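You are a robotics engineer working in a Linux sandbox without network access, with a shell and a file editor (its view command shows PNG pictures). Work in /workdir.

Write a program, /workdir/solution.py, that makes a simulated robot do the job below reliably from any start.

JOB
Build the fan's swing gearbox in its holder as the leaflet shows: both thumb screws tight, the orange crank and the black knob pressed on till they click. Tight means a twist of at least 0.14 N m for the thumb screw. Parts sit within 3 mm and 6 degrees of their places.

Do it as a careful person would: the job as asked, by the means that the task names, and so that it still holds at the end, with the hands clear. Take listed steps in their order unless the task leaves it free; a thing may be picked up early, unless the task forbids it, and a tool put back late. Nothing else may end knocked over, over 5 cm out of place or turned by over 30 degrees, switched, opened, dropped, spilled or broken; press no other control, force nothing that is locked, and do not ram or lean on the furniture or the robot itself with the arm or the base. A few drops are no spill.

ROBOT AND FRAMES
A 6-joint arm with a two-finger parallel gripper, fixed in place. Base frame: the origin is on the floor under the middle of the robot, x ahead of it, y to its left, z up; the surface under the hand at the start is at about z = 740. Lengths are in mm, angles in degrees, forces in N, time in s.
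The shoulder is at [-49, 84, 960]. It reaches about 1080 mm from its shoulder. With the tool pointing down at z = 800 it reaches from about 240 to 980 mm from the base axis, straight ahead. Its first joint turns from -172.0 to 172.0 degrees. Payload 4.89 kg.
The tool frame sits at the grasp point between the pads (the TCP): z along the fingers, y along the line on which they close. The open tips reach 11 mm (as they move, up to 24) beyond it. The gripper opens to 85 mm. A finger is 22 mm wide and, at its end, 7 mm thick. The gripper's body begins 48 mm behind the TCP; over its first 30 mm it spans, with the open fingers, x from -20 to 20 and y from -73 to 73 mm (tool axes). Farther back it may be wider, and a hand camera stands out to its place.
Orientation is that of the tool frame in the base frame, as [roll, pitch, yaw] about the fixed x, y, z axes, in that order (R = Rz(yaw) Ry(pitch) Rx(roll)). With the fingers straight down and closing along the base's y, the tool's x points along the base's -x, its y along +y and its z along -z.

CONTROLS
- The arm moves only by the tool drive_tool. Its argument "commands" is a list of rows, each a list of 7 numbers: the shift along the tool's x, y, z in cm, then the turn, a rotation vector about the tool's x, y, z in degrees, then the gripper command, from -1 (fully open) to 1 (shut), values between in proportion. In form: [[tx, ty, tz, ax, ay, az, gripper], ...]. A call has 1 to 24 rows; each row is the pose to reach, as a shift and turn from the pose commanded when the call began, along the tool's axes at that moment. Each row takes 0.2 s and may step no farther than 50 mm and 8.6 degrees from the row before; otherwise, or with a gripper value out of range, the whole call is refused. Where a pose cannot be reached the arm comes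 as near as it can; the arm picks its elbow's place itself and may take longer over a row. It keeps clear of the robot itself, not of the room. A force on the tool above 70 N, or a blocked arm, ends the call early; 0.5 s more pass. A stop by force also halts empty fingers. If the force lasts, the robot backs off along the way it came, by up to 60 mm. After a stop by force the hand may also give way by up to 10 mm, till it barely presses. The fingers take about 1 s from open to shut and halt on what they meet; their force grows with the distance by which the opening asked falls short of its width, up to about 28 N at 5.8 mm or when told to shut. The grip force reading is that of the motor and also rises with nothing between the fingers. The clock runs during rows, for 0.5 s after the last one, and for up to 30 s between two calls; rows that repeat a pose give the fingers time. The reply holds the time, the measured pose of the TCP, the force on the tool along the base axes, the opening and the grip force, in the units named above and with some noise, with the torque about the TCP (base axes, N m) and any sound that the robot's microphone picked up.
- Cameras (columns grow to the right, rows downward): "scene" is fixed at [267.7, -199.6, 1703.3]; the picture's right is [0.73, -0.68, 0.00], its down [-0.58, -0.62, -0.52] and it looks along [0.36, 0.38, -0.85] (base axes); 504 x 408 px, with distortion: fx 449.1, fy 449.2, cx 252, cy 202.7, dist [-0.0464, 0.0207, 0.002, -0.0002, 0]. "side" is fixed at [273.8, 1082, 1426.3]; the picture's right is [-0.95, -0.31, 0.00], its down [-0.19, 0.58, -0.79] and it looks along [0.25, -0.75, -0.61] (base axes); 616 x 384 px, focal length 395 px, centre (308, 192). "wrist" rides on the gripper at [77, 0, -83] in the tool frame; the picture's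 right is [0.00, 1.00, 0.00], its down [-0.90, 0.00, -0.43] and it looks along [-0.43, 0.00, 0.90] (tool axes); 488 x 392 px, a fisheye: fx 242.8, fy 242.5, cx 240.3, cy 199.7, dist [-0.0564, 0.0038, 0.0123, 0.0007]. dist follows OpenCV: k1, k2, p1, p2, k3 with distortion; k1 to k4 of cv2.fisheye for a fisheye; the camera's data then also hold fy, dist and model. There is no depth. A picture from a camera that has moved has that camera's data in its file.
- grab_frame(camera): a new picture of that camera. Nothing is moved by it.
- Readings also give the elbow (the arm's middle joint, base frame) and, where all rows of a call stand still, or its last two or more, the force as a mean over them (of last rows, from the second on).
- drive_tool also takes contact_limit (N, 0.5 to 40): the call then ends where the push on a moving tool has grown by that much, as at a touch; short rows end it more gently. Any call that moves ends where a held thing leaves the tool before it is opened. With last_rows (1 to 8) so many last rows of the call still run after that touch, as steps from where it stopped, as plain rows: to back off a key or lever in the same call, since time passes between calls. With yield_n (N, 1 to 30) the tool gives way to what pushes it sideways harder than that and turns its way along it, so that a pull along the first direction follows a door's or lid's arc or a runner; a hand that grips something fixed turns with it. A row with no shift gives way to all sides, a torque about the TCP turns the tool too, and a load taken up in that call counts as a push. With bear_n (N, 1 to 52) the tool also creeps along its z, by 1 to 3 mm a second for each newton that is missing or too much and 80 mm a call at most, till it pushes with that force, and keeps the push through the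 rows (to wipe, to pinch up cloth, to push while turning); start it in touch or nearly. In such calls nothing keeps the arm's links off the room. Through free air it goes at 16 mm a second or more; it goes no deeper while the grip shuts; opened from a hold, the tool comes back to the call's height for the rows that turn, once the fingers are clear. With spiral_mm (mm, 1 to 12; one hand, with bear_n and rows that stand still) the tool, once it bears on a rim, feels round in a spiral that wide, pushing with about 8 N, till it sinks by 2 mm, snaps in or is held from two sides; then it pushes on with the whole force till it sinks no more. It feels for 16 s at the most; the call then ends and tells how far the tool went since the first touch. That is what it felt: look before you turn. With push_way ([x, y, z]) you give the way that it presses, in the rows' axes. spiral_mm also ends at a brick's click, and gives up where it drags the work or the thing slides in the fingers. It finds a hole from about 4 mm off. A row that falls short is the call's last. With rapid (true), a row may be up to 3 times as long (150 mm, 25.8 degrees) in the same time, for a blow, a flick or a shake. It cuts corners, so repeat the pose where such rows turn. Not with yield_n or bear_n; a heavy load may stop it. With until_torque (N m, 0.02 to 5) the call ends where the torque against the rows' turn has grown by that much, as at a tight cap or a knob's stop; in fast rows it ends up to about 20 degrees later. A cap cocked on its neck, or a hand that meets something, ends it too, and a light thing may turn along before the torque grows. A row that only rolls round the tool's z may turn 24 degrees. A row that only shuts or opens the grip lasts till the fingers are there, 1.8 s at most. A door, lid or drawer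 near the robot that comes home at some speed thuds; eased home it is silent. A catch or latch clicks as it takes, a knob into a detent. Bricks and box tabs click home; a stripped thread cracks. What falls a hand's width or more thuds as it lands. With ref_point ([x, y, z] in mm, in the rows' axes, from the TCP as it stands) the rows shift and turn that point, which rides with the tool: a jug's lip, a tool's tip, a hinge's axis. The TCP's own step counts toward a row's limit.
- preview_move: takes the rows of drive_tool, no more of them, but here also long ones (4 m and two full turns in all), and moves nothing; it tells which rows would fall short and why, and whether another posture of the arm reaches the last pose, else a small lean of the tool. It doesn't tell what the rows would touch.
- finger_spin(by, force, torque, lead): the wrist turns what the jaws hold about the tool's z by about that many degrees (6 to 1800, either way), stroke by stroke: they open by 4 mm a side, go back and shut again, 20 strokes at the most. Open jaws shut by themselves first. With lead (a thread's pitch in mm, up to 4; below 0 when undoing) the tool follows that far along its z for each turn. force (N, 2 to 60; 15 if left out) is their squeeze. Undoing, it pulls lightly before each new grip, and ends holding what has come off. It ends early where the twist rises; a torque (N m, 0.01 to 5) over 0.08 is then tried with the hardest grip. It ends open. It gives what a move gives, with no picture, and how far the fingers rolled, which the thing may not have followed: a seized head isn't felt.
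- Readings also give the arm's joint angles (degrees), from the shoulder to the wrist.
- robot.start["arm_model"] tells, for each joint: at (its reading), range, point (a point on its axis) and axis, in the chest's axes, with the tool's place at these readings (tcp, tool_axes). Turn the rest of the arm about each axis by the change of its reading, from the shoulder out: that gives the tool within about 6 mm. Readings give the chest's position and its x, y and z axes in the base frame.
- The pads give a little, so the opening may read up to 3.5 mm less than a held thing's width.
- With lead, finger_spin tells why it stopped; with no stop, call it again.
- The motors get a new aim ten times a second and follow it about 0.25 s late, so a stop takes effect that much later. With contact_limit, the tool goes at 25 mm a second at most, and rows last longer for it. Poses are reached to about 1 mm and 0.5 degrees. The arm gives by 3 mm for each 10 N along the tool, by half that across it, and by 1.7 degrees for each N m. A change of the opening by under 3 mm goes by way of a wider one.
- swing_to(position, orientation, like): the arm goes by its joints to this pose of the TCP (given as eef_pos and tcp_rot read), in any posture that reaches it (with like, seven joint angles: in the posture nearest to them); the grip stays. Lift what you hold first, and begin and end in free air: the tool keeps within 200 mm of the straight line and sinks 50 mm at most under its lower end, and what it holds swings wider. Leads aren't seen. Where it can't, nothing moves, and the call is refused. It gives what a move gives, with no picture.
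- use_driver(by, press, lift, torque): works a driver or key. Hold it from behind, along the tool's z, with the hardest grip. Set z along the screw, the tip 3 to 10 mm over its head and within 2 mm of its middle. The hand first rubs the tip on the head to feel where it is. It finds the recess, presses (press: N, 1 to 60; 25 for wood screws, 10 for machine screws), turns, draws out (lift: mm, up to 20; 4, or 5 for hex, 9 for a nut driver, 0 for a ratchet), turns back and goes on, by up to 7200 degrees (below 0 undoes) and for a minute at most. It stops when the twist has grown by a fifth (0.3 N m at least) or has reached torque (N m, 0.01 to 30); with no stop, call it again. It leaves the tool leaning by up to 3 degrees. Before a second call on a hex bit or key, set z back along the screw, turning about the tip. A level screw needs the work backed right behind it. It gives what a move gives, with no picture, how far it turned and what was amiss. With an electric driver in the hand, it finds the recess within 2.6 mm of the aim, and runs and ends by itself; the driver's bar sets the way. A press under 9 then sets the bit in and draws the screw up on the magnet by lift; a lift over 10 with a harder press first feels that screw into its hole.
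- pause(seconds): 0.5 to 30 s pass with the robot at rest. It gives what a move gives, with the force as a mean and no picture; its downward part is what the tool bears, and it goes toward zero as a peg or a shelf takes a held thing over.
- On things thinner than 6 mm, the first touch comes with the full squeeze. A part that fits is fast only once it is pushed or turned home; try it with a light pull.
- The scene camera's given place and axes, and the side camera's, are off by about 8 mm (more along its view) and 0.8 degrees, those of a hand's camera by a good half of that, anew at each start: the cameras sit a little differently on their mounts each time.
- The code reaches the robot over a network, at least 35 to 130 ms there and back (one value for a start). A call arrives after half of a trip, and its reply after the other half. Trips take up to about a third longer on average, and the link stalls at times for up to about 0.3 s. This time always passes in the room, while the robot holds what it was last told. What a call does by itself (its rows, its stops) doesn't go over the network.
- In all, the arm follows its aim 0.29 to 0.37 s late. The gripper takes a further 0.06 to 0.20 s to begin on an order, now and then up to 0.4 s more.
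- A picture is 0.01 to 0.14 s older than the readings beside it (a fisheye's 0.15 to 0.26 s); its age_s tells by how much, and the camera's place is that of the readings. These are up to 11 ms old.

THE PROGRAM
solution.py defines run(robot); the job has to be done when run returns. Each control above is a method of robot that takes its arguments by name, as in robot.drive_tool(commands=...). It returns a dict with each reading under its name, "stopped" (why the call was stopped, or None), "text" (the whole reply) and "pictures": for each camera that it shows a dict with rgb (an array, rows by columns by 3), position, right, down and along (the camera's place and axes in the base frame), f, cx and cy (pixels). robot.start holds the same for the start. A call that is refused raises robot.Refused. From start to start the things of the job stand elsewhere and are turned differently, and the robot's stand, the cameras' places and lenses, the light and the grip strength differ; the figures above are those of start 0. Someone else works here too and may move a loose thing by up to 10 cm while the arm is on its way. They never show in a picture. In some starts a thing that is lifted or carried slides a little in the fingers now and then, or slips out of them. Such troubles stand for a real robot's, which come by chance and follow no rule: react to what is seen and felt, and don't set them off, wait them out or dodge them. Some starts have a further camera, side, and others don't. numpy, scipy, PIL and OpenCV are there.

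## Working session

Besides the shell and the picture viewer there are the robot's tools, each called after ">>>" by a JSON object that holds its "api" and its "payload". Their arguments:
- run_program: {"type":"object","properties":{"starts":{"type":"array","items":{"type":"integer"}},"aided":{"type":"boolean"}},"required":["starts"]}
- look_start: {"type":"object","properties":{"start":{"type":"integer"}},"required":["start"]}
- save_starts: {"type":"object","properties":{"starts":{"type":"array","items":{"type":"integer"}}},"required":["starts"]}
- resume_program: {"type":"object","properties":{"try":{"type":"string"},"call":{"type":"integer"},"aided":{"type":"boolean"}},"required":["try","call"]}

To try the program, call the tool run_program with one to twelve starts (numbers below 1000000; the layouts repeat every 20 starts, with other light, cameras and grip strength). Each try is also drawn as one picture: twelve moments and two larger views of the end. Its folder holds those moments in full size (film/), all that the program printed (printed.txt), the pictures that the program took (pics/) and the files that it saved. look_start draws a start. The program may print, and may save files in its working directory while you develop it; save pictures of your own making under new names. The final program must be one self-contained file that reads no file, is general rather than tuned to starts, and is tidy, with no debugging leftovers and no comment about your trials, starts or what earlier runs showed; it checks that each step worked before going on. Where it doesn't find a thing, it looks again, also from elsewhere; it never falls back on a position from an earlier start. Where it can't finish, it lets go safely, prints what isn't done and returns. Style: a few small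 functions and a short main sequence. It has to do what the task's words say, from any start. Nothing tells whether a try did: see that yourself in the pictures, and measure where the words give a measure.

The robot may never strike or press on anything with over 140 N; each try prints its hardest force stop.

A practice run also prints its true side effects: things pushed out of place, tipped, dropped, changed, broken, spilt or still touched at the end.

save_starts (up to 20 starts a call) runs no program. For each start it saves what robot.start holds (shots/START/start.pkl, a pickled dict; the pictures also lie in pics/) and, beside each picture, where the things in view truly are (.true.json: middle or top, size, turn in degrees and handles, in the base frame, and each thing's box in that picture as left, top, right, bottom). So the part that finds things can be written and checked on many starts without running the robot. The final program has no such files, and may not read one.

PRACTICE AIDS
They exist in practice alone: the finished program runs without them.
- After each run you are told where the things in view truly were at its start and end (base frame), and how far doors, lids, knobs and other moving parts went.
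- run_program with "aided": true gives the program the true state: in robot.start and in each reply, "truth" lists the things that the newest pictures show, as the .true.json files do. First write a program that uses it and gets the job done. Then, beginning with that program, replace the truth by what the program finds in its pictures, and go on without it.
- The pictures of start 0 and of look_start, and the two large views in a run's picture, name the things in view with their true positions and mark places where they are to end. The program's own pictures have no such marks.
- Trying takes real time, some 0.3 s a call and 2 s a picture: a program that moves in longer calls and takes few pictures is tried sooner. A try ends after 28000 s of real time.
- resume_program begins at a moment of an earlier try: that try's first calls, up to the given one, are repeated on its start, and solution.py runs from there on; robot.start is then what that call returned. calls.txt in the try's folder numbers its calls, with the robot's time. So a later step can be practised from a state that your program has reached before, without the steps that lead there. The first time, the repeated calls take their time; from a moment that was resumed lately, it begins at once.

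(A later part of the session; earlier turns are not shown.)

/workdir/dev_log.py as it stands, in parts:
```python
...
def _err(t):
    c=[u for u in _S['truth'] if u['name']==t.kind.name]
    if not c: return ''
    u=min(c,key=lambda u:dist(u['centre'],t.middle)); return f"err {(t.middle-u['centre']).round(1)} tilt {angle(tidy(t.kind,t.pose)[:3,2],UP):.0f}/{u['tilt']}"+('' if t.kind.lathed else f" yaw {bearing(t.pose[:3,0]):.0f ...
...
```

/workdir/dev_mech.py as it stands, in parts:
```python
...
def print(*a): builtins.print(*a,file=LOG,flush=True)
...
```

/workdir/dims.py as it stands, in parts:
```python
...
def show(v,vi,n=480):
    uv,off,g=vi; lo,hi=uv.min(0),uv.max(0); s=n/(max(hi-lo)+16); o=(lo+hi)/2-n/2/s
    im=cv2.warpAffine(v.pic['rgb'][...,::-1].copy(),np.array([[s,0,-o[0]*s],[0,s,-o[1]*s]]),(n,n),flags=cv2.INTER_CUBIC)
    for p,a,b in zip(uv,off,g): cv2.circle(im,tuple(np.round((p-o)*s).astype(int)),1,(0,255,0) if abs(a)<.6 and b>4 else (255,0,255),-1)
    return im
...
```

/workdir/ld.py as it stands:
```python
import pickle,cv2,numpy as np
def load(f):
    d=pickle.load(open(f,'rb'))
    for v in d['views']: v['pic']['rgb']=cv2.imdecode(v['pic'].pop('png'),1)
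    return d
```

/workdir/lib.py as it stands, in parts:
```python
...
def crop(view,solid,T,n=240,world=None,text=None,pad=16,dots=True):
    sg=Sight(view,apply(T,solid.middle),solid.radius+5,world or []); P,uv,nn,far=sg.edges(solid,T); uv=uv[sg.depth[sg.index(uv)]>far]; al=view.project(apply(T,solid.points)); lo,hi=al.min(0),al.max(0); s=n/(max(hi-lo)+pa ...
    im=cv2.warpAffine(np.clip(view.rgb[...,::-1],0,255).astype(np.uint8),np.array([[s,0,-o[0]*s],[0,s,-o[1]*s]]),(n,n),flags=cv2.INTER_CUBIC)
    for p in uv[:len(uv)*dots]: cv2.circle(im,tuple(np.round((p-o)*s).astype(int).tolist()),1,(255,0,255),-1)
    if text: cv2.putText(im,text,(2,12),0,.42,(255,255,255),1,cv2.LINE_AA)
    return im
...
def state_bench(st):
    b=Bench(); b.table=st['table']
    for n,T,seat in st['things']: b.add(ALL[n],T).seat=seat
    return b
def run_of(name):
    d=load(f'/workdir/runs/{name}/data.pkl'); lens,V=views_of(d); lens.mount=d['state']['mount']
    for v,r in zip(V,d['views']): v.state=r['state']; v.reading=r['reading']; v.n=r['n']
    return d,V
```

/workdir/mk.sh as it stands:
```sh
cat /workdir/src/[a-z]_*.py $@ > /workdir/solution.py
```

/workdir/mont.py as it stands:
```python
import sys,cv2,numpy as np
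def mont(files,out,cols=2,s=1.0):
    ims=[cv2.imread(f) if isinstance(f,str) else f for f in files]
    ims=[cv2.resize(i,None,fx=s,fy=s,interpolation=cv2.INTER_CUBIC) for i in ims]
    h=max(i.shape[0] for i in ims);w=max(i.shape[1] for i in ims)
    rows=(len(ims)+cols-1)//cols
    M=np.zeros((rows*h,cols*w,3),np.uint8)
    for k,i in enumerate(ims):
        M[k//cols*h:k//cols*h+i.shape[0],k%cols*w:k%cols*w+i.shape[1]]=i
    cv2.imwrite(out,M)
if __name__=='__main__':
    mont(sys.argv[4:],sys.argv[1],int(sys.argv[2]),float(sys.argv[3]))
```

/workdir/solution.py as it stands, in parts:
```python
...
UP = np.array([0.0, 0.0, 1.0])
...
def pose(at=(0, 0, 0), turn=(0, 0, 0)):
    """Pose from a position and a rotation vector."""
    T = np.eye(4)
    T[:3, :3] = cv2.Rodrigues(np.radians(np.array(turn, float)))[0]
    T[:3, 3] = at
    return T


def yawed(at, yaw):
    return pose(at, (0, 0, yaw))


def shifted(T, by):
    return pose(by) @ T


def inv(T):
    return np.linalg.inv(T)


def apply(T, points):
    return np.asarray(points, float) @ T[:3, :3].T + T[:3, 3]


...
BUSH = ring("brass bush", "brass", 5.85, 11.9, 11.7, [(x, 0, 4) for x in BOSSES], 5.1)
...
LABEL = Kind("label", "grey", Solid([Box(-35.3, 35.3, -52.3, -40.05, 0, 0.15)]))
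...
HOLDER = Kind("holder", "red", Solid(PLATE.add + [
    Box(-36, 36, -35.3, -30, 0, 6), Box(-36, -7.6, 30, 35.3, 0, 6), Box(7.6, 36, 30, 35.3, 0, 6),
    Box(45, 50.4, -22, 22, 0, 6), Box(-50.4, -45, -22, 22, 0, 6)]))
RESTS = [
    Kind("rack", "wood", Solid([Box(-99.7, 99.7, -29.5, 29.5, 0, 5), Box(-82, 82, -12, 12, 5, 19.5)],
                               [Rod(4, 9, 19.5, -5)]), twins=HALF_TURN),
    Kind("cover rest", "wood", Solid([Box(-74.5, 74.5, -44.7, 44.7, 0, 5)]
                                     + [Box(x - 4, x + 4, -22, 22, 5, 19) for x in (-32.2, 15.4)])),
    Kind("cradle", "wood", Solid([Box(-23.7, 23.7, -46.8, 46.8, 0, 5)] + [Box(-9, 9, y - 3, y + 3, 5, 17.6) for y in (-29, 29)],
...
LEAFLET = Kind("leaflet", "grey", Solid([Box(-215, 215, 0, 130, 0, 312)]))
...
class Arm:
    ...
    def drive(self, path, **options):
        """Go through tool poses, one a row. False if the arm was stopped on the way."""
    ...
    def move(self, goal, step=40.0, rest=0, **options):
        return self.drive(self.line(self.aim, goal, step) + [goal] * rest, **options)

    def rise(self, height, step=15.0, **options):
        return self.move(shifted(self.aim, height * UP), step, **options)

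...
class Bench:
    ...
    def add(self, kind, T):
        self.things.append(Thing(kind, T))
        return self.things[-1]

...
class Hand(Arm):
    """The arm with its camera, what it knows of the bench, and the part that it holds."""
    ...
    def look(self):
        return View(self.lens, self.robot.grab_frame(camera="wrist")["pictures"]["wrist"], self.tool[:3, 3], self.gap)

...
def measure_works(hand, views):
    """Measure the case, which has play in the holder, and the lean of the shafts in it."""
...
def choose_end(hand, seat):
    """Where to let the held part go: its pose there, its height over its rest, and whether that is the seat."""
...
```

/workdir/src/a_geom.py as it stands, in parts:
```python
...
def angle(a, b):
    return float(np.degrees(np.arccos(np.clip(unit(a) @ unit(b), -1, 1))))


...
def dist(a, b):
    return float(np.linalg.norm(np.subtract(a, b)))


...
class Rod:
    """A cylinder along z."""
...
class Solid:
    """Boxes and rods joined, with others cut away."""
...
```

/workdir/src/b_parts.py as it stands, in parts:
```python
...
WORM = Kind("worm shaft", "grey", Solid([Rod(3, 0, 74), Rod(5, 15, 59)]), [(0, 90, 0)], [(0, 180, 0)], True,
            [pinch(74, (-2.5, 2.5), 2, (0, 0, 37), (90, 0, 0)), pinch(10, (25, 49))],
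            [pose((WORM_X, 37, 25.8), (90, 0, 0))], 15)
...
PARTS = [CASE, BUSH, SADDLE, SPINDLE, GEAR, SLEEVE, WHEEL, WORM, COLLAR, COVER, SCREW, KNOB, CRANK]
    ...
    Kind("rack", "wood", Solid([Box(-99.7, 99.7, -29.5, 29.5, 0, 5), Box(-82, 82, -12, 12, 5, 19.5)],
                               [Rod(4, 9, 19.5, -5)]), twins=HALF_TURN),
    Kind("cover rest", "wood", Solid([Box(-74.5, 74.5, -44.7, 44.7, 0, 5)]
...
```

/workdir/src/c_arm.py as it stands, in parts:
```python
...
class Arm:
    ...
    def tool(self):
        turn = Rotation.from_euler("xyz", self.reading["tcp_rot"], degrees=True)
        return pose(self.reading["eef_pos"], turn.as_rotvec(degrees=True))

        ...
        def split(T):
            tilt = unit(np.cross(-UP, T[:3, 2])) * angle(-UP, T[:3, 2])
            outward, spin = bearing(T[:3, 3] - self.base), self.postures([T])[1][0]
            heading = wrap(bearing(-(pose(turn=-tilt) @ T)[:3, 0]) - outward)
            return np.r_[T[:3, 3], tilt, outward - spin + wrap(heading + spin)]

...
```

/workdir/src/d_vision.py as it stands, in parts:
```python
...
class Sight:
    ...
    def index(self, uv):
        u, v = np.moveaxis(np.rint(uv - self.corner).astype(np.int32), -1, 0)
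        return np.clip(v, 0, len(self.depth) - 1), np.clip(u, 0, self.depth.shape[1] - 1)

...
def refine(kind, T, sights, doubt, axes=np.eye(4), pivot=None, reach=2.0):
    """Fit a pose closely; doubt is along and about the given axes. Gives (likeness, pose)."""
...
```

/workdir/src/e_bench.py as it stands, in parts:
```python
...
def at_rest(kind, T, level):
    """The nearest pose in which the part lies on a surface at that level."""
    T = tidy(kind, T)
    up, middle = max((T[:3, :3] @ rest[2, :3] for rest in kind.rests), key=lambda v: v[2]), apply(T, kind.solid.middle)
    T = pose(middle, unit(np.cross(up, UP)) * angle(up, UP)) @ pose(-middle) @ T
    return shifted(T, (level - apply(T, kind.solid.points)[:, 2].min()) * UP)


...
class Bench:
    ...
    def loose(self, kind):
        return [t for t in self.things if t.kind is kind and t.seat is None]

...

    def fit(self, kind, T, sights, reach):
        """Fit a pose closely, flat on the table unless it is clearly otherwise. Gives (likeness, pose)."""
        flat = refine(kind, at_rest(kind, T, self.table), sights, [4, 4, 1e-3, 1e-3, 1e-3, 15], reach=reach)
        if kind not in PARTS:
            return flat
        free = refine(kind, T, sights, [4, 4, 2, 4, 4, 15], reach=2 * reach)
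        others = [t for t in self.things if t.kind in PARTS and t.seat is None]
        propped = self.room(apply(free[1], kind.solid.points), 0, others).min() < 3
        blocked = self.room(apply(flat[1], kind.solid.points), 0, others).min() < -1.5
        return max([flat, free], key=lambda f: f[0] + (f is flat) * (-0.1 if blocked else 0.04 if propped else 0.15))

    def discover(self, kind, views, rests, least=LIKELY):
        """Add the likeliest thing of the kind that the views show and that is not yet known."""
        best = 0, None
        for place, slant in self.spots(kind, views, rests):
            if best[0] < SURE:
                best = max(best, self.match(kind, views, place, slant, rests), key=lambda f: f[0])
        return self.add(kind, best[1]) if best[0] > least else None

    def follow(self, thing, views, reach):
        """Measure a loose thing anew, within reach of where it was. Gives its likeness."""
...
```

```bash
cd /workdir && sed -n '/== brass bush/,/== clutch collar/p' runs/016_start21/log.txt | grep -vE "measure_works|choose_end.*True|seen_in|NONE" | awk '/> drive/{c++; if(c>2) next} !/> drive/{c=0} {print}' | cut -c1-150
```

```text
[60 148s]  == brass bush
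[64 155s]   follow v27 0.85 err [-0.7 -0.3 -0.2] tilt 0/0 
[66 160s]   follow v28 0.87 err [-0.6 -0.2 -0.2] tilt 0/0 
[70 164s]  take v29 w 11.7 gap 12.0 gf 22.9 lean 0 tip [ 0.2 -0.1  7.3] err [-0.6 -0.2 -0.2] tilt 0/0 
[74 172s]   steadiness v31 0.85 
[74 172s]   steadiness v31 0.85 
[74 172s]   measure_grip v31 None mid [-0.21 -0.01 25.28] err [-0.3 -0.6 -0.1] tilt 0/0 
[77 175s]      > drive_ at [-10.6    0.19   8.7 ] err [-0.2 -0.8 -0.5] tilt 0/0 F [0.2, 0.0, 0.5] gap 12.0   row 5: touch
[80 179s]      > drive_ at [-10.58   0.17   8.5 ] err [-0.2  0.3 -0.7] tilt 0/0 F [0.1, 0.1, -0.2] gap 12.0   row 6: touch
[123 229s]   lower v31 False drop 0.0 
[123 229s]   TROUBLE put it doesn't go in
[123 229s]   choose_end v31 drop 0.0 final False head 118 lean 0 
[125 232s]     > drive_ at [ -20.92 -120.29  -10.1 ] err [-0.3 -0.  -0.3] tilt 0/0 F [-0.2, 0.5, -0.4] gap 12.0   row 13: touch
[130 244s]   follow v33 0.74 err [-0.3 -0.2 -0.2] tilt 0/0 
[132 248s]   follow v34 0.78 err [-0.3 -0.3 -0.2] tilt 0/0 
[136 252s]  take v35 w 11.7 gap 12.1 gf 22.6 lean 0 tip [-0.  -0.1  7.8] err [ 0.7 -0.3 -0.2] tilt 0/0 
[140 258s]   steadiness v37 0.72 
[140 258s]   steadiness v37 0.68 
[140 258s]   measure_grip v37 None mid [-0.03 -0.04 25.78] err [ 0.5 -0.2 -0.4] tilt 0/0 
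[143 262s]      > drive_ at [-9.66  0.02  4.  ] err [-0.3  0.2 -0.2] tilt 0/0 F [0.0, 0.3, 0.7] gap 12.1   row 8: touch
[143 264s]   lower v37 True drop 0.0 
[146 268s]  is_seated v38 True err [-0.5  0.5 -0.2] tilt 0/0 
[146 268s]  == brass bush
[150 273s]   follow v40 0.77 err [-0.4  0.1 -0.2] tilt 0/0 
[152 277s]   follow v41 0.78 err [-0.4  0.1 -0.2] tilt 0/0 
[156 281s]  take v42 w 11.7 gap 11.6 gf 22.9 lean 0 tip [-0.4  0.2  8.5] err [ 0.6  0.1 -0.2] tilt 0/1 
[160 288s]   steadiness v44 0.64 
[160 288s]   steadiness v44 0.76 
[160 288s]   measure_grip v44 None mid [-0.44  0.01 26.48] err [0.4 0.5 0.2] tilt 0/0 
[163 291s]      > drive_ at [16.78  0.01  8.2 ] err [0.3 0.3 0. ] tilt 0/0 F [-0.3, -0.1, -0.2] gap 11.6   row 6: touch
[166 295s]      > drive_ at [16.21 -0.27  8.9 ] err [-0.3 -0.5 -0.3] tilt 0/0 F [-0.5, -0.4, -0.9] gap 11.6   row 5: touch
[209 345s]   lower v44 False drop 0.0 
[209 345s]   TROUBLE put it doesn't go in
[209 345s]   choose_end v44 drop 0.0 final False head 137 lean 0 
[211 348s]     > drive_ at [139.26   0.1  -10.  ] err [ 0.1 -0.1 -0.2] tilt 0/1 F [0.4, 0.2, 1.3] gap 11.6   row 13: touch
[216 359s]   follow v46 0.80 err [-0.  -0.4 -0.2] tilt 0/0 
[218 363s]   follow v47 0.84 err [-0.1 -0.4 -0.2] tilt 0/0 
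[222 367s]  take v48 w 11.7 gap 11.4 gf 22.4 lean 0 tip [-0.3  1.   6.6] err [-0.1 -0.4 -0.2] tilt 0/0 
[226 374s]   steadiness v50 0.77 
[226 374s]   steadiness v50 0.86 
[226 374s]   measure_grip v50 None mid [ 1.05  0.02 24.57] err [ 0.2 -0.7  0.1] tilt 0/0 
[229 378s]      > drive_ at [16.41  0.28  4.1 ] err [-0.1 -0.5 -0.1] tilt 0/0 F [0.1, -0.3, 0.0] gap 11.4   row 9: touch
[229 380s]   lower v50 True drop 0.0 
[232 384s]  is_seated v51 True err [-0.2 -0.7 -0.2] tilt 0/0 
[232 384s]  == worm saddle
[236 390s]   follow v53 0.69 err [-0.4  0.2 -0.3] tilt 0/0 yaw -56/-56 
[238 398s]   follow v54 0.69 err [-0.4  0.2 -0.3] tilt 0/0 yaw -56/-56 
[242 402s]  take v55 w 7.8 gap 7.8 gf 23.3 lean 0 tip [3.  0.  4.1] err [-0.4 -0.8 -0.3] tilt 0/0 yaw -56/-56 
[246 408s]   steadiness v57 0.93 
[246 408s]   steadiness v57 0.89 
[246 408s]   measure_grip v57 None mid [-3.04  0.03 18.14] err [ 0.1 -0.7 -0.3] tilt 0/0 yaw -45/-45 
[249 411s]      > drive_ at [-30.83  26.78  17.89] err [ 0.4 -0.4 -0.4] tilt 0/0 yaw -45/-45 F [0.4, -0.5, 0.2] gap 7.8   row 19: touch
[249 415s]   lower v57 True drop 0.0 
[252 419s]  is_seated v58 True err [ 0.3 -0.7 -0.3] tilt 0/0 yaw -45/-45 
[252 419s]  == worm saddle
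[256 426s]   follow v60 0.54 err [ 0.5  0.6 -0.3] tilt 0/0 yaw -76/105 
[258 434s]   follow v61 0.60 err [ 0.3  0.5 -0.3] tilt 0/0 yaw -76/105 
[262 438s]  take v62 w 7.8 gap 8.0 gf 22.8 lean 15 tip [ 3.1 -0.   9.5] err [ 0.3 -0.5 -0.3] tilt 0/0 yaw -76/103 
[266 445s]   steadiness v64 0.95 
[266 445s]   steadiness v64 0.94 
[266 445s]   measure_grip v64 None mid [-3.18  0.01 24.34] err [ 0.2  0.3 -0.9] tilt 0/0 yaw -45/134 
[269 448s]      > drive_ at [-30.42 -26.98  17.64] err [-0.3  0.4 -0.7] tilt 0/0 yaw -45/134 F [-0.3, -1.2, 0.9] gap 8.0   row 18: touch
[269 452s]   lower v64 True drop 0.0 
[272 456s]  is_seated v65 True err [-0.2  0.9 -0.3] tilt 0/0 yaw -45/134 
[272 456s]  == clutch spindle
[276 463s]   follow v67 0.54 err [ 0.4 -1.   1.1] tilt 1/0 
[278 474s]   follow v68 0.59 err [-0.2 -0.4 -0.7] tilt 0/0 
[282 478s]  take v69 w 6 gap 5.9 gf 21.5 lean 1 tip [-0.   0.  37.9] err [-0.2 -0.4 -0.7] tilt 0/0 
[283 483s]   TROUBLE put it slipped out of the fingers
[284 483s]     > drive_  F [1.4, 0.3, -0.9] gap 0.1   row 1: the held thing left the tool
[284 483s]   TROUBLE locate the way is not free
[288 489s]   follow v71 0.14 err [-1.   0.9 34.6] tilt 0/0 
[288 489s]   discover v71 clutch spindle err [ 0.8 -0.2 -0.6] tilt 0/0 
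[292 496s]   follow v73 0.64 err [ 0.3  0.1 -0.6] tilt 0/0 
[294 500s]   follow v74 0.69 err [ 0.3  0.  -0.6] tilt 0/0 
[298 505s]  take v75 w 6 gap 6.2 gf 21.0 lean 0 tip [-0.3  0.6 38.1] err [-0.7  0.  -0.6] tilt 0/0 
[302 511s]   steadiness v77 0.62 
[302 511s]   steadiness v77 0.72 
[302 511s]   measure_grip v77 None mid [ 0.69 -0.   31.43] err [-0.  -0.5 -0.2] tilt 0/0 
[305 513s]      > drive_ at [-9.71 -0.26  6.  ] err [-0.1  0.2 -0.6] tilt 0/0 F [0.4, -0.1, 0.3] gap 6.2   row 12: touch
[305 516s]   lower v77 True drop 0.0 
[308 520s]  is_seated v78 True err [-0.1 -0.3 -0.6] tilt 0/0 
[308 520s]  == large gear
[312 526s]   follow v80 0.66 err [-0.7  0.  -0.1] tilt 0/0 
[314 532s]   follow v81 0.67 err [-0.6 -0.1 -0.1] tilt 0/0 
[318 536s]  take v82 w 6 gap 5.9 gf 21.4 lean 0 tip [ 0.3  0.5 30.1] err [-0.6 -0.1 -1.1] tilt 0/0 
[322 544s]   steadiness v84 0.65 
[322 544s]   steadiness v84 0.66 
[322 544s]   measure_grip v84 None mid [-0.5   0.   26.93] err [-0.5 -0.  -0.3] tilt 0/0 
[325 548s]      > drive_ at [16.46  0.16  6.  ] err [-0.3 -0.8 -0.1] tilt 0/0 F [-0.7, -0.9, 0.2] gap 5.9   row 12: touch
[325 551s]   lower v84 True drop 0.0 
[328 555s]  is_seated v85 True err [-0.5 -0.9 -0.1] tilt 0/0 
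[328 555s]  == gear sleeve
[332 562s]   follow v87 0.81 err [ 0.2 -0.4  0.4] tilt 0/0 
[334 565s]   follow v88 0.81 err [ 0.3 -0.3  0.4] tilt 0/0 
[338 570s]  take v89 w 11.8 gap 12.1 gf 22.9 lean 0 tip [-0.4 -0.1  2.7] err [-0.7 -0.3 -0.6] tilt 0/0 
[339 570s]     > drive_ at [83.32 41.28 79.1 ] err [42.1 65.  89.5] tilt 0/180 F [0.6, -0.2, -0.5] gap 0.0   row 18: the held thing left the tool
[339 574s]   TROUBLE put it slipped out of the fingers
[343 580s]   follow v91 0.33 err [42.1 65.  89.5] tilt 0/180 
[343 580s]   discover v91 gear sleeve err [-0.2 -0.2  0.4] tilt 0/180 
[347 586s]   follow v93 0.80 err [-0.7 -0.5  0.4] tilt 0/180 
[349 592s]   follow v94 0.81 err [-0.7 -0.5  0.4] tilt 0/180 
[353 596s]  take v95 w 11.8 gap 11.5 gf 23.0 lean 0 tip [ 0.6 -0.5  2.6] err [ 0.3  0.5 -0.6] tilt 0/180 
[357 603s]   steadiness v97 0.89 
[357 603s]   steadiness v97 0.94 
[357 603s]   measure_grip v97 None mid [ 0.64 -0.01 19.03] err [-0.6  0.1 -0.5] tilt 0/180 
[360 607s]      > drive_ at [15.86  0.11 28.3 ] err [-0.7  0.5 -0.3] tilt 0/180 F [-0.5, 0.8, 0.0] gap 11.5   
[361 612s]      > drive_ at [15.93  0.04 21.8 ] err [-0.7  0.4  0.2] tilt 0/180 F [-0.4, 0.0, 1.2] gap 11.5   row 6: touch
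[361 614s]   lower v97 True drop 0.0 
[364 618s]  is_seated v98 True err [-0.4  0.   0.4] tilt 0/180 
[364 618s]  == worm wheel
[368 625s]   follow v100 0.76 err [ 0.4 -0.6  0.4] tilt 0/0 
[370 630s]   follow v101 0.79 err [ 0.  -0.6  0.4] tilt 0/0 
[374 635s]  take v102 w 29 gap 29.5 gf 22.5 lean 0 tip [0.1 0.3 1.5] err [ 0.  -0.6 -0.6] tilt 0/0 
[378 642s]   steadiness v104 0.56 
[378 642s]   steadiness v104 0.64 
[378 642s]   measure_grip v104 None mid [ 0.34 -0.   21.03] err [-0.1 -0.3  0.3] tilt 0/0 
[381 645s]      > drive_ at [-9.81 -0.36 40.6 ] err [-0.3 -0.8 -0. ] tilt 0/0 F [-0.3, -0.1, -0.1] gap 29.5   
[381 650s]   lower v104 True drop 18.0 
[384 654s]  is_seated v105 True err [-0.1 -0.4  0.4] tilt 0/0 
[384 654s]  == worm shaft
[388 660s]   follow v107 0.55 err [1.  0.5 0.4] tilt 87/15 
[390 679s]   follow v108 0.50 err [ 0.8  1.4 -0.5] tilt 87/15 
[394 686s]   TROUBLE take the fingers didn't close on it
[398 694s]   follow v110 0.53 err [-0.7 -0.  -1.1] tilt 87/15 
[400 720s]   follow v111 0.52 err [ 0.2 -1.4  0.6] tilt 88/15 
[404 723s]  take v112 w 10 gap 9.6 gf 22.5 lean 13 tip [ 1.3 -0.  33.1] err [-0.8 -0.4  0.6] tilt 88/15 cpu 15
[404 723s]   choose_end v112 drop 0.0 final False head 105 lean 15 
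[406 728s]     > drive_ at [-150.36 -175.03   -3.52] err [-0.7 -1.   1.3] tilt 90/16 F [0.0, 0.1, -0.6] gap 9.6   row 13: touch
[411 738s]   follow v114 0.54 err [ 0.5  1.  -0.1] tilt 90/15 
[413 749s]   follow v115 0.54 err [ 0.4  1.  -0.1] tilt 90/15 
[417 754s]  take v116 w 74 gap 73.9 gf 22.3 lean 0 tip [ 3.6  0.1 37. ] err [ 0.4  1.  -0.1] tilt 90/15 
[421 760s]   steadiness v118 0.79 
[421 760s]   steadiness v118 0.59 
[421 760s]   measure_grip v118 None mid [-0.07 -0.   11.23] err [-0.4 -0.3  0.5] tilt 90/15 
[424 764s]      > drive_ at [-30.61 -36.13  26.47] err [ 0.1 -0.2  0.5] tilt 90/15 F [-0.2, -0.6, 1.0] gap 73.9   row 15: touch
[424 767s]   lower v118 True drop 0.0 
[427 771s]  is_seated v119 True err [-0.6 -0.7 -0.3] tilt 90/15 
[427 771s]  == clutch collar
```

```bash
cd /workdir && sed -n '/== brass bush/,/== worm saddle/p' runs/016_start21/log.txt | grep -E "drive|works" | sed -E 's/ +/ /g; s/> drive_ at//; s/gap.*//' | cut -c1-100 | awk 'NR<=12 || (NR>=18 && NR<=28)'; for s in 21 23 24 25 28 29; do echo "start $s"; awk '/==/{if(n) printf "%s:%d ", n, c; n=$NF; c=0} /> drive_ at/{c++} END{print ""}' runs/016_start$s/log.txt; sed -n '/== worm shaft/,/== clutch collar/p' runs/016_start$s/log.txt | grep -E "follow|discover.*err|TROU|take" | sed -E 's/ +/ /g' | cut -c1-90; done
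```

```text
[74 172s] measure_works v31 case [-0.14 -0.32] 0.2 tilt 0/0 yaw -45/-45 
[77 175s]  [-10.6 0.19 8.7 ] err [-0.2 -0.8 -0.5] tilt 0/0 F [0.2, 0.0, 0.5] 
[80 179s]  [-10.58 0.17 8.5 ] err [-0.2 0.3 -0.7] tilt 0/0 F [0.1, 0.1, -0.2] 
[83 182s]  [-9.31 -0.54 8.7 ] err [ 0.2 -0.1 -0.5] tilt 0/0 F [0.2, -0.2, -0.3] 
[86 186s]  [-9.59 0.51 8.8 ] err [-0.3 -0.2 -0.4] tilt 0/0 F [-0.2, -0.4, 0.3] 
[89 189s]  [-10.49 -0.49 8.8 ] err [ 0.4 -0.3 -0.4] tilt 0/0 F [1.1, 0.5, -0.1] 
[92 193s]  [-8.79 0.49 9.4 ] err [ 0.3 -0.8 0.2] tilt 0/0 F [-0.7, -0.2, 0.0] 
[95 196s]  [-10.62 0.69 9.1 ] err [ 0.1 -0.3 -0.1] tilt 0/0 F [-0.8, 0.1, -0.9] 
[98 199s]  [-9.86 -0.99 9. ] err [-0.5 -0.1 -0.2] tilt 0/0 F [1.1, 0.6, 1.4] 
[101 203s]  [-8.9 0.6 8.9] err [ 0.3 0.3 -0.3] tilt 0/0 F [-0.4, -0.1, 1.0] 
[104 206s]  [-11.34 -1.42 10. ] err [ 0.1 -0.3 -0.2] tilt 0/0 F [0.5, 0.1, 0.7] 
[107 209s]  [-8.86 -0.23 8.7 ] err [-0.3 -0.2 -0.5] tilt 0/0 F [-0.7, 0.0, 0.2] 
[125 232s]  [ -20.92 -120.29 -10.1 ] err [-0.3 -0. -0.3] tilt 0/0 F [-0.2, 0.5, -0.4] 
[140 258s] measure_works v37 case [ 0.31 -0.23] 0.0 tilt 0/0 yaw -45/-45 
[143 262s]  [-9.66 0.02 4. ] err [-0.3 0.2 -0.2] tilt 0/0 F [0.0, 0.3, 0.7] 
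[160 288s] measure_works v44 case [ 0.38 -0.52] 0.1 tilt 0/0 yaw -45/-45 
[163 291s]  [16.78 0.01 8.2 ] err [0.3 0.3 0. ] tilt 0/0 F [-0.3, -0.1, -0.2] 
[166 295s]  [16.21 -0.27 8.9 ] err [-0.3 -0.5 -0.3] tilt 0/0 F [-0.5, -0.4, -0.9] 
[169 298s]  [16.71 -0.48 8.6 ] err [-0.1 0. -0.6] tilt 0/0 F [1.7, 0.8, 0.0] 
[172 302s]  [16.43 0.65 8.7 ] err [-0.5 0. -0.5] tilt 0/0 F [-0.1, -0.1, 0.1] 
[175 305s]  [15.71 -0.79 9.1 ] err [-0. 0.5 -0.1] tilt 0/1 F [0.1, -0.6, 0.3] 
[178 309s]  [17.35 0.3 9.1 ] err [-0.1 0.1 -0.1] tilt 0/0 F [0.3, -0.3, -0.2] 
[181 312s]  [15.86 1.36 8.6 ] err [ 0.6 -0.1 -0.6] tilt 0/0 F [-0.7, -0.2, 0.0] 
start 21
case:1 bush:18 bush:18 saddle:1 saddle:1 spindle:1 gear:1 sleeve:3 wheel:1 shaft:2 collar:2 cover:1 screw:2 screw:7 knob:1 
[388 660s] follow v107 0.55 err [1. 0.5 0.4] tilt 87/15 
[390 679s] follow v108 0.50 err [ 0.8 1.4 -0.5] tilt 87/15 
[394 686s] TROUBLE take the fingers didn't close on it
[398 694s] follow v110 0.53 err [-0.7 -0. -1.1] tilt 87/15 
[400 720s] follow v111 0.52 err [ 0.2 -1.4 0.6] tilt 88/15 
[404 723s] take v112 w 10 gap 9.6 gf 22.5 lean 13 tip [ 1.3 -0. 33.1] err [-0.8 -0.4 0.6] 
[411 738s] follow v114 0.54 err [ 0.5 1. -0.1] tilt 90/15 
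[413 749s] follow v115 0.54 err [ 0.4 1. -0.1] tilt 90/15 
[417 754s] take v116 w 74 gap 73.9 gf 22.3 lean 0 tip [ 3.6 0.1 37. ] err [ 0.4 1. -0.1] t
start 23
case:1 bush:1 bush:1 saddle:1 saddle:1 spindle:1 gear:1 sleeve:2 wheel:1 shaft:1 collar:2 cover:1 screw:1 screw:1 knob:1 
[225 434s] follow v83 0.47 err [ 2.1 -0.3 2.2] tilt 82/15 
[227 454s] follow v84 0.42 err [ 0.2 -2. 2.2] tilt 81/15 
[229 462s] follow v85 0.30 err [ 0.2 -2. 2.2] tilt 81/15 
[229 462s] TROUBLE take it has moved
[233 470s] follow v87 0.45 err [ 1.8 -0.4 1.6] tilt 84/15 
[233 470s] discover v87 worm shaft err [-0.1 0.2 -1.2] tilt 90/15 cpu 9
[235 486s] follow v88 0.51 err [ 0.8 1.1 -1.1] tilt 88/15 
[239 490s] take v89 w 74 gap 73.9 gf 33.4 lean 15 tip [ 1.8 -0.6 37. ] err [-0.2 0.1 -1.1]
start 24
case:1 bush:1 bush:1 saddle:1 saddle:1 spindle:1 gear:1 sleeve:2 wheel:2 shaft:1 
[229 466s] follow v84 0.55 err [0.7 0.7 0.8] tilt 89/15 
[231 483s] follow v85 0.66 err [0.1 0.7 0.2] tilt 87/15 
[235 487s] take v86 w 10 gap 9.9 gf 31.1 lean 19 tip [ 1.2 0.4 29.1] err [0.1 0.7 0.2] til
[242 503s] follow v88 0.60 err [ 0.4 0.9 -0.1] tilt 90/52 
[244 511s] follow v89 0.66 err [ 0.1 0.1 -0.1] tilt 90/52 
[248 517s] take v90 w 74 gap 74.2 gf 30.6 lean 0 tip [ 3.8 -0.5 37. ] err [-0.9 0.1 -0.1] 
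start 25
case:1 bush:5 bush:1 saddle:1 saddle:1 spindle:1 gear:1 sleeve:2 wheel:1 shaft:1 collar:2 cover:1 screw:1 screw:3 knob:1 
[242 473s] follow v85 0.54 err [-0.1 0.1 -0.9] tilt 89/15 
[244 489s] follow v86 0.45 err [-0.4 1.6 -3.1] tilt 90/15 
[246 493s] follow v87 0.36 err [-0.4 1.6 -3.1] tilt 90/15 
[246 493s] TROUBLE take it has moved
[250 501s] follow v89 0.55 err [-0.2 0.2 -1. ] tilt 90/15 
[252 509s] follow v90 0.50 err [-0.2 0.1 -1. ] tilt 90/15 
[256 514s] take v91 w 74 gap 74.4 gf 30.0 lean 15 tip [ 2.2 1.5 37. ] err [-1.2 0.1 -1. ] 
start 28
case:1 bush:1 bush:2 saddle:1 saddle:2 spindle:1 gear:1 sleeve:2 wheel:1 shaft:1 collar:2 cover:3 screw:1 screw:1 knob:1 
[233 451s] follow v84 0.49 err [ 0.7 0. -2.6] tilt 89/15 
[235 466s] follow v85 0.43 err [ 0.5 0. -2.2] tilt 90/15 
[239 471s] take v86 w 74 gap 73.8 gf 32.5 lean 0 tip [ 4.4 0.4 37. ] err [ 0.5 0. -2.2] ti
start 29
case:1 bush:1 bush:1 saddle:1 saddle:1 spindle:1 gear:1 sleeve:2 wheel:8 shaft:1 collar:2 cover:1 screw:1 screw:2 knob:1 
[250 466s] follow v84 0.54 err [-0.5 0.5 -0.2] tilt 88/15 
[252 481s] follow v85 0.44 err [ 1.2 2.6 -2.6] tilt 89/15 
[254 485s] follow v86 0.32 err [ 1.2 2.6 -2.6] tilt 89/15 
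[254 485s] TROUBLE take it has moved
[258 493s] follow v88 0.59 err [ 2.2 3.6 -3.2] tilt 87/15 
[261 509s] follow v89 0.48 err [ 0.3 1.8 -1.1] tilt 90/15 
[263 514s] follow v90 0.43 err [ 0.2 1.3 -1.1] tilt 89/15 
[267 518s] take v91 w 74 gap 73.9 gf 27.4 lean 30 tip [ 0.5 -0.1 37. ] err [ 0.2 2.3 -1.1]
```

```bash
cd /workdir && export OMP_NUM_THREADS=1 OPENBLAS_NUM_THREADS=1 && cat > show.py <<'E'
from lib import *
import sys
# show.py 'run:kind:v1,v2' ... : crops about the believed pose
ims=[]; cache={}; n=int(os.environ.get('N',200)); dots=int(os.environ.get('DOTS',1))
for a in sys.argv[1:]:
    name,kn,vs=a.split(':')
    if name not in cache: cache[name]=run_of(name)
    d,V=cache[name]
    for i in map(int,vs.split(',')):
        v=V[i]; b=state_bench(v.state)
        if kn=='': ims.append(cv2.resize(np.clip(v.rgb[...,::-1],0,255).astype(np.uint8),(n,n*392//488),interpolation=cv2.INTER_AREA)); continue
        k=next(k for k in PARTS if k.name.endswith(kn)); c=[t for t in b.things if t.kind is k]
        t=min(c,key=lambda t:dist(t.middle,v.tool[:3,3]))
        ims.append(crop(v,k.solid,t.pose,n,[u for u in b.things if u is not t],text=f'{name[-3:]} v{i}',pad=int(os.environ.get('PAD',30)),dots=dots))
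mont(ims,'v/a.png',int(os.environ.get('C',6)))
E
grep -q "import os" ld.py || sed -i '1i import os' ld.py; python show.py 016_start21:shaft:106,107,108,109,111,115 016_start21:bush:29,30,31,42,43,44
```

```text
(no output)
```

View /workdir/v/a.png

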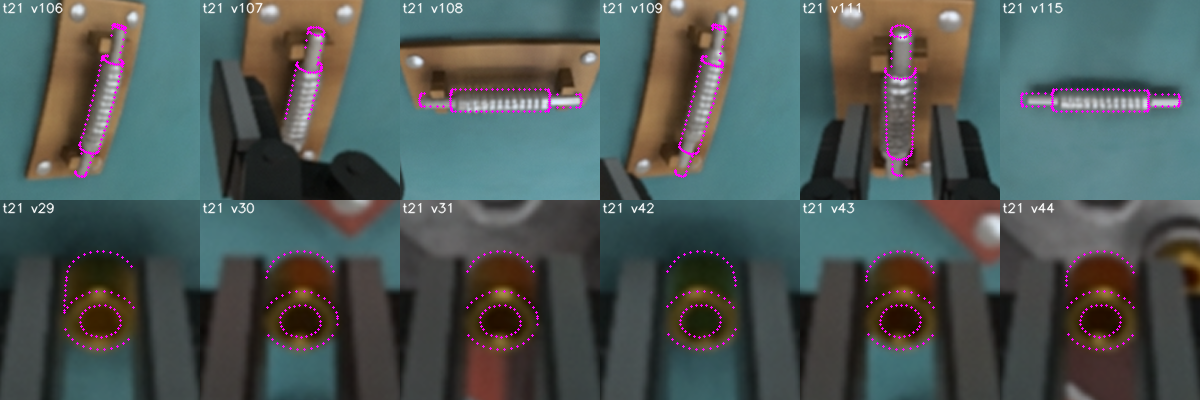

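```bash
cd /workdir && cat > mkres.py <<'E'
# mkres.py RUN VIEW body.py : builds solution.py that goes on from the state at that view; body defines go(hand)
import sys,pickle,base64,os,zlib
run,i,body=sys.argv[1],int(sys.argv[2]),sys.argv[3]
d=pickle.load(open(f'runs/{run}/data.pkl','rb')); v=d['views'][i]; s=int(run.split('start')[1].split('_')[0])
st=pickle.load(open(f'shots/{s%20}/start.pkl','rb'))
blob=base64.b64encode(zlib.compress(pickle.dumps(dict(state=v['state'],arm=st['arm_model'],gap=v['reading']['finger_gap']))))
open('/tmp/res.py','w').write(open('dev_log.py').read()+f'''
import base64,zlib
_B=pickle.loads(zlib.decompress(base64.b64decode({blob})))
def _run(robot):
    robot.start=dict(robot.start); robot.start.setdefault('arm_model',_B['arm']); robot.start['pictures']=robot.r.grab_frame(camera='wrist')['pictures']
    h=Hand(robot); st=_B['state']; K={{k.name:k for k in PARTS+RESTS+[HOLDER,LABEL,LEAFLET]}}
    h.lens.mount=st['mount']; h.holder=st['holder']; h.bench.table=st['table']; h.aim=st['aim']; h.opening=_B['gap']
    for n,T,seat in st['things']: h.bench.add(K[n],T).seat=seat
    if st['held'] is not None: h.grip=st['grip']; h.width=st['width']; h.opening=0; h.held=h.bench.things[st['held']]; h.as_taken=h.look()
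    go(h)
'''+open(body).read())
os.system('sh mk.sh /tmp/res.py'); print('resume at call',v['n'])
E
cat > e1.py <<'E'
def go(h):
    seat=BUSH.seats[0]; end,drop,_=choose_end(h,seat); goal=end@inv(h.grip); rng=np.random.default_rng(1)
    def H(): return h.tool[2,3]-goal[2,3]
    def spun(T,a): return yawed(T[:3,3],a)@pose(-T[:3,3])@T
    def A(): h.rise(-6,1.5,contact_limit=8)
    def B(): T=h.aim; h.drive([spun(T,a) for a in (4,8,4,0,-4,-8,-4,0,0)],bear_n=4)
    def C(): T=h.aim; h.drive([shifted(T,apply(yawed((0,0,0),60*n),(min(.2*n,.9,.45*(14-n)),0,0))) for n in range(1,15)],bear_n=3)
    def D(): h.rise(-6,1,contact_limit=8,yield_n=1)
    def E(): h.drive([h.aim]*3,bear_n=4,spiral_mm=2)
    res={}
    for off in (.7,.7,1,1,1.4,1.4,2):
        d=apply(yawed((0,0,0),rng.uniform(0,360)),(off,0,0))
        for f in (A,B,C,D,E):
            h.move(shifted(goal,50*UP),15,2); measure_works(h,[h.look()]); end,drop,_=choose_end(h,seat); goal=end@inv(h.grip)
            h.move(shifted(goal,d+9*UP),8,1); h.rise(-12,1.5,contact_limit=3); a=H(); o=dist(h.tool[:2,3],goal[:2,3])
            if a>2:
                try: f()
                except h.robot.Refused as e: print(f.__name__,str(e)[:100])
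            res.setdefault(f.__name__,[]).append(f'o{o:.1f} {a:.1f}>{H():.1f}'); h.rise(8,3)
    for k in res: print(k,' | '.join(res[k]))
    h.look(); print(_err(h.held))
E
python mkres.py 016_start21 31 e1.py; sed -n '72,76p' runs/016_start21/calls.txt | cut -c1-100
```

```text
resume at call 74
72 169.0 s grab_frame
73 171.8 s drive_tool
74 171.9 s grab_frame
75 173.1 s drive_tool
76 175.3 s drive_tool
```

>>> {"api": "resume_program", "payload": {"try": "016_start21", "call": 74, "aided": true}}

```text
start 21: the program ran to its end; ended at 514 s after 211 calls; force stops 0; side effects: ge bush1 is still touched; picture: runs/017_start21/film.png
truly, at the start (base frame, mm): gear case middle [24.0, 570.0, 759.0], turned -66.0 degrees; brass bush middle [367.0, 787.0, 746.0], turned -17.0 degrees; brass bush middle [6.0, 887.0, 746.0], turned -71.0 degrees; worm saddle middle [282.0, 903.0, 750.0], turned 105.0 degrees; worm saddle middle [128.0, 747.0, 750.0], turned -56.0 degrees; large gear middle [380.0, 421.0, 767.0], turned 64.0 degrees; clutch spindle middle [474.0, 587.0, 780.0], turned -45.0 degrees; worm wheel middle [233.0, 560.0, 743.0], turned -66.0 degrees; clutch collar middle [426.0, 380.0, 743.0], turned 64.0 degrees; gear sleeve middle [462.0, 471.0, 747.0], turned -55.0 degrees; worm shaft middle [49.0, 955.0, 756.0], turned -45.0 degrees; gearbox cover middle [213.0, 859.0, 756.0], turned 143.0 degrees; thumb screw middle [348.0, 656.0, 755.0], turned 104.0 degrees; thumb screw middle [342.0, 491.0, 755.0], turned -23.0 degrees; pull knob middle [370.0, 735.0, 751.0], turned -70.0 degrees; swing crank middle [262.0, 388.0, 749.0], turned -89.0 degrees
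truly, at the end (base frame, mm): gear case middle [257.0, 680.0, 769.0], turned -45.0 degrees; brass bush middle [367.0, 787.0, 746.0], turned -17.0 degrees; brass bush middle [248.0, 686.0, 768.0], turned -52.0 degrees; worm saddle middle [282.0, 903.0, 750.0], turned 105.0 degrees; worm saddle middle [128.0, 747.0, 750.0], turned -56.0 degrees; large gear middle [380.0, 421.0, 767.0], turned 64.0 degrees; clutch spindle middle [474.0, 587.0, 780.0], turned -45.0 degrees; worm wheel middle [233.0, 560.0, 743.0], turned -66.0 degrees; clutch collar middle [426.0, 380.0, 743.0], turned 64.0 degrees; gear sleeve middle [462.0, 471.0, 747.0], turned -55.0 degrees; worm shaft middle [49.0, 955.0, 756.0], turned -45.0 degrees; gearbox cover middle [213.0, 859.0, 756.0], turned 143.0 degrees; thumb screw middle [348.0, 656.0, 755.0], turned 104.0 degrees; thumb screw middle [342.0, 491.0, 755.0], turned -23.0 degrees; pull knob middle [370.0, 735.0, 751.0], turned -70.0 degrees; swing crank middle [262.0, 388.0, 749.0], turned -89.0 degrees
A o0.3 -0.1>-0.1 | o0.8 4.7>-0.2 | o0.2 4.3>-0.3 | o1.1 5.2>3.8 | o1.4 5.2>4.9 | o0.9 4.3>-0.4 | o2.2 5.7>5.4
B o0.6 4.6>-0.0 | o1.1 4.4>-0.3 | o0.8 4.9>-0.2 | o0.5 4.7>-0.3 | o1.2 5.3>4.7 | o1.2 5.3>4.3 | o1.9 5.5>5.3
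C o0.8 5.1>2.9 | o0.7 4.7>-0.0 | o0.7 4.7>4.5 | o1.3 5.4>4.9 | o1.1 5.1>4.8 | o1.8 5.9>5.6 | o2.6 5.3>5.4
D o1.1 5.4>4.6 | o0.6 5.2>-0.0 | o1.6 5.8>5.4 | o0.6 4.5>-0.4 | o1.4 5.3>4.8 | o1.1 4.8>4.3 | o2.6 5.2>4.9
E o0.3 -0.0>-0.0 | o0.6 4.5>-0.0 | o0.1 4.3>-0.4 | o0.9 5.1>-0.0 | o1.5 5.4>-0.3 | o1.3 5.0>-0.4 | o1.8 5.3>-0.2
err [-0.5  0.1 -0.8] tilt 0/7
```

```bash
cd /workdir && export OMP_NUM_THREADS=1 OPENBLAS_NUM_THREADS=1 && cat > ed.py <<'E'
def sub(f,a,b,n=1):
    f=f if '.' in f else __import__('glob').glob(f'/workdir/src/{f}_*.py')[0]
    s=open(f).read(); assert s.count(a)>=1,(f,a); s=s.replace(a,b) if n==0 else s.replace(a,b,n); open(f,'w').write(s)
def between(f,a,b,new):
    f=f if '.' in f else __import__('glob').glob(f'/workdir/src/{f}_*.py')[0]
    s=open(f).read(); i=s.index(a); j=s.index(b,i) if b else len(s); open(f,'w').write(s[:i]+new+s[j:])
E
python - <<'E'
from ed import *
between('e','    def fit(self','    def discover(self','''    def oddness(self, kind, T, on_table):
        """What speaks against a pose: the part would hang in the air, or stick in something."""
        points = apply(T, kind.solid.points)
        room = self.room(points, 0, self.loose(kind)).min()
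        return 0.3 * (points[:, 2].min() < self.table - 1.5) + 0.14 * (room < -2.5) + 0.11 * (room > 3 and not on_table)

    def fit(self, kind, T, sights, reach):
        """Fit a pose closely: flat on the table, level on something, or leaning. Gives (likeness, pose)."""
        flat, middle = at_rest(kind, T, self.table), kind.solid.middle
        fits = [refine(kind, flat, sights, [4, 4, 1e-3, 1e-3, 1e-3, 15], reach=reach)]
        if kind not in PARTS:
            return fits[0]
        for start, lean in (shifted(flat, apply(T, middle) - apply(flat, middle)), 1e-3), (T, 4):
            fits.append(refine(kind, start, sights, [4, 4, 2, lean, lean, 15], reach=2 * reach))
        return max(((likeness - 0.025 * n - self.oddness(kind, T, n == 0), T) for n, (likeness, T) in enumerate(fits)),
                   key=lambda f: f[0])

''')
sub('b','[Rod(4, 9, 19.5, -5)]','[Rod(4, 9, 19.5, x) for x in (-5, 5)]')
E
cat > t21.py <<'E'
from lib import *
import sys
def go(a):
    name,r=a; d,V=run_of(name); o=[]
    WORM.solid=Solid([Rod(3,0,74),Rod(r,15,59)])
    for i,v in enumerate(V):
        if v.tag==('worm shaft','take') and V[i-1].tag[-1]=='locate':
            for vs in (V[i-2:i],V[i-2:i+1]):
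                b=state_bench(V[i-1].state); t=b.loose(WORM)[0]; l=b.follow(t,vs,5); u=[u for u in v.truth if u['name']=='worm shaft'][0]
                o.append(f"{l:.2f} {(t.middle-u['centre']).round(1)} {angle(t.pose[:3,2],UP):.0f}")
            break
    return f'{name[-2:]} r{r} '+' | '.join(o)
import multiprocessing as mp
print('\n'.join(mp.Pool(2).map(go,[(n,r) for n in sys.argv[1:] for r in (5,4.5,4.1)],1)))
E
python t21.py 016_start2{1,3,5,8,9}; DOTS=0 N=300 C=5 python show.py 016_start23:shaft:82,83,84 016_start29:shaft:83,85
```

```text
21 r5 0.49 [0.9 0.5 0.4] 93 | 0.45 [ 0.9  1.3 -0.4] 92
21 r4.5 0.54 [0.5 0.6 0.5] 94 | 0.47 [ 0.6  1.6 -0.5] 92
21 r4.1 0.39 [-0.3 -0.6  0.2] 91 | 0.50 [-0.2  1.6 -0.3] 90
23 r5 0.43 [ 2.2 -0.3  2.2] 82 | 0.36 [-1. -3.  4.] 85
23 r4.5 0.41 [-1. -3.  4.] 85 | 0.36 [-1. -3.  4.] 85
23 r4.1 0.32 [-1. -3.  4.] 85 | 0.44 [1.2 1.  0.5] 90
25 r5 0.38 [ 0.1 -0.8 -0.5] 91 | 0.32 [ 0.1 -0.8 -0.5] 91
25 r4.5 0.42 [ 0.1 -0.8 -0.5] 91 | 0.33 [ 0.1 -0.8 -0.5] 91
25 r4.1 0.49 [-0.6  2.  -2.8] 90 | 0.44 [-0.5  1.7 -2.3] 91
28 r5 0.44 [ 0.7 -0.  -2.6] 89 | 0.30 [ 1.1  0.9 -0.1] 86
28 r4.5 0.39 [ 1.1  0.9 -0.1] 86 | 0.34 [ 1.1  0.9 -0.1] 86
28 r4.1 0.36 [ 1.1  0.9 -0.1] 86 | 0.35 [ 1.1  0.9 -0.1] 86
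29 r5 0.39 [-1.4 -0.8  0.5] 89 | 0.46 [-1.7 -0.1  0.7] 90
29 r4.5 0.45 [ 0.5  0.9 -0.4] 88 | 0.43 [ 1.3  2.2 -2. ] 90
29 r4.1 0.54 [ 1.2  1.8 -1.5] 90 | 0.54 [ 1.3  1.9 -1.3] 90
```

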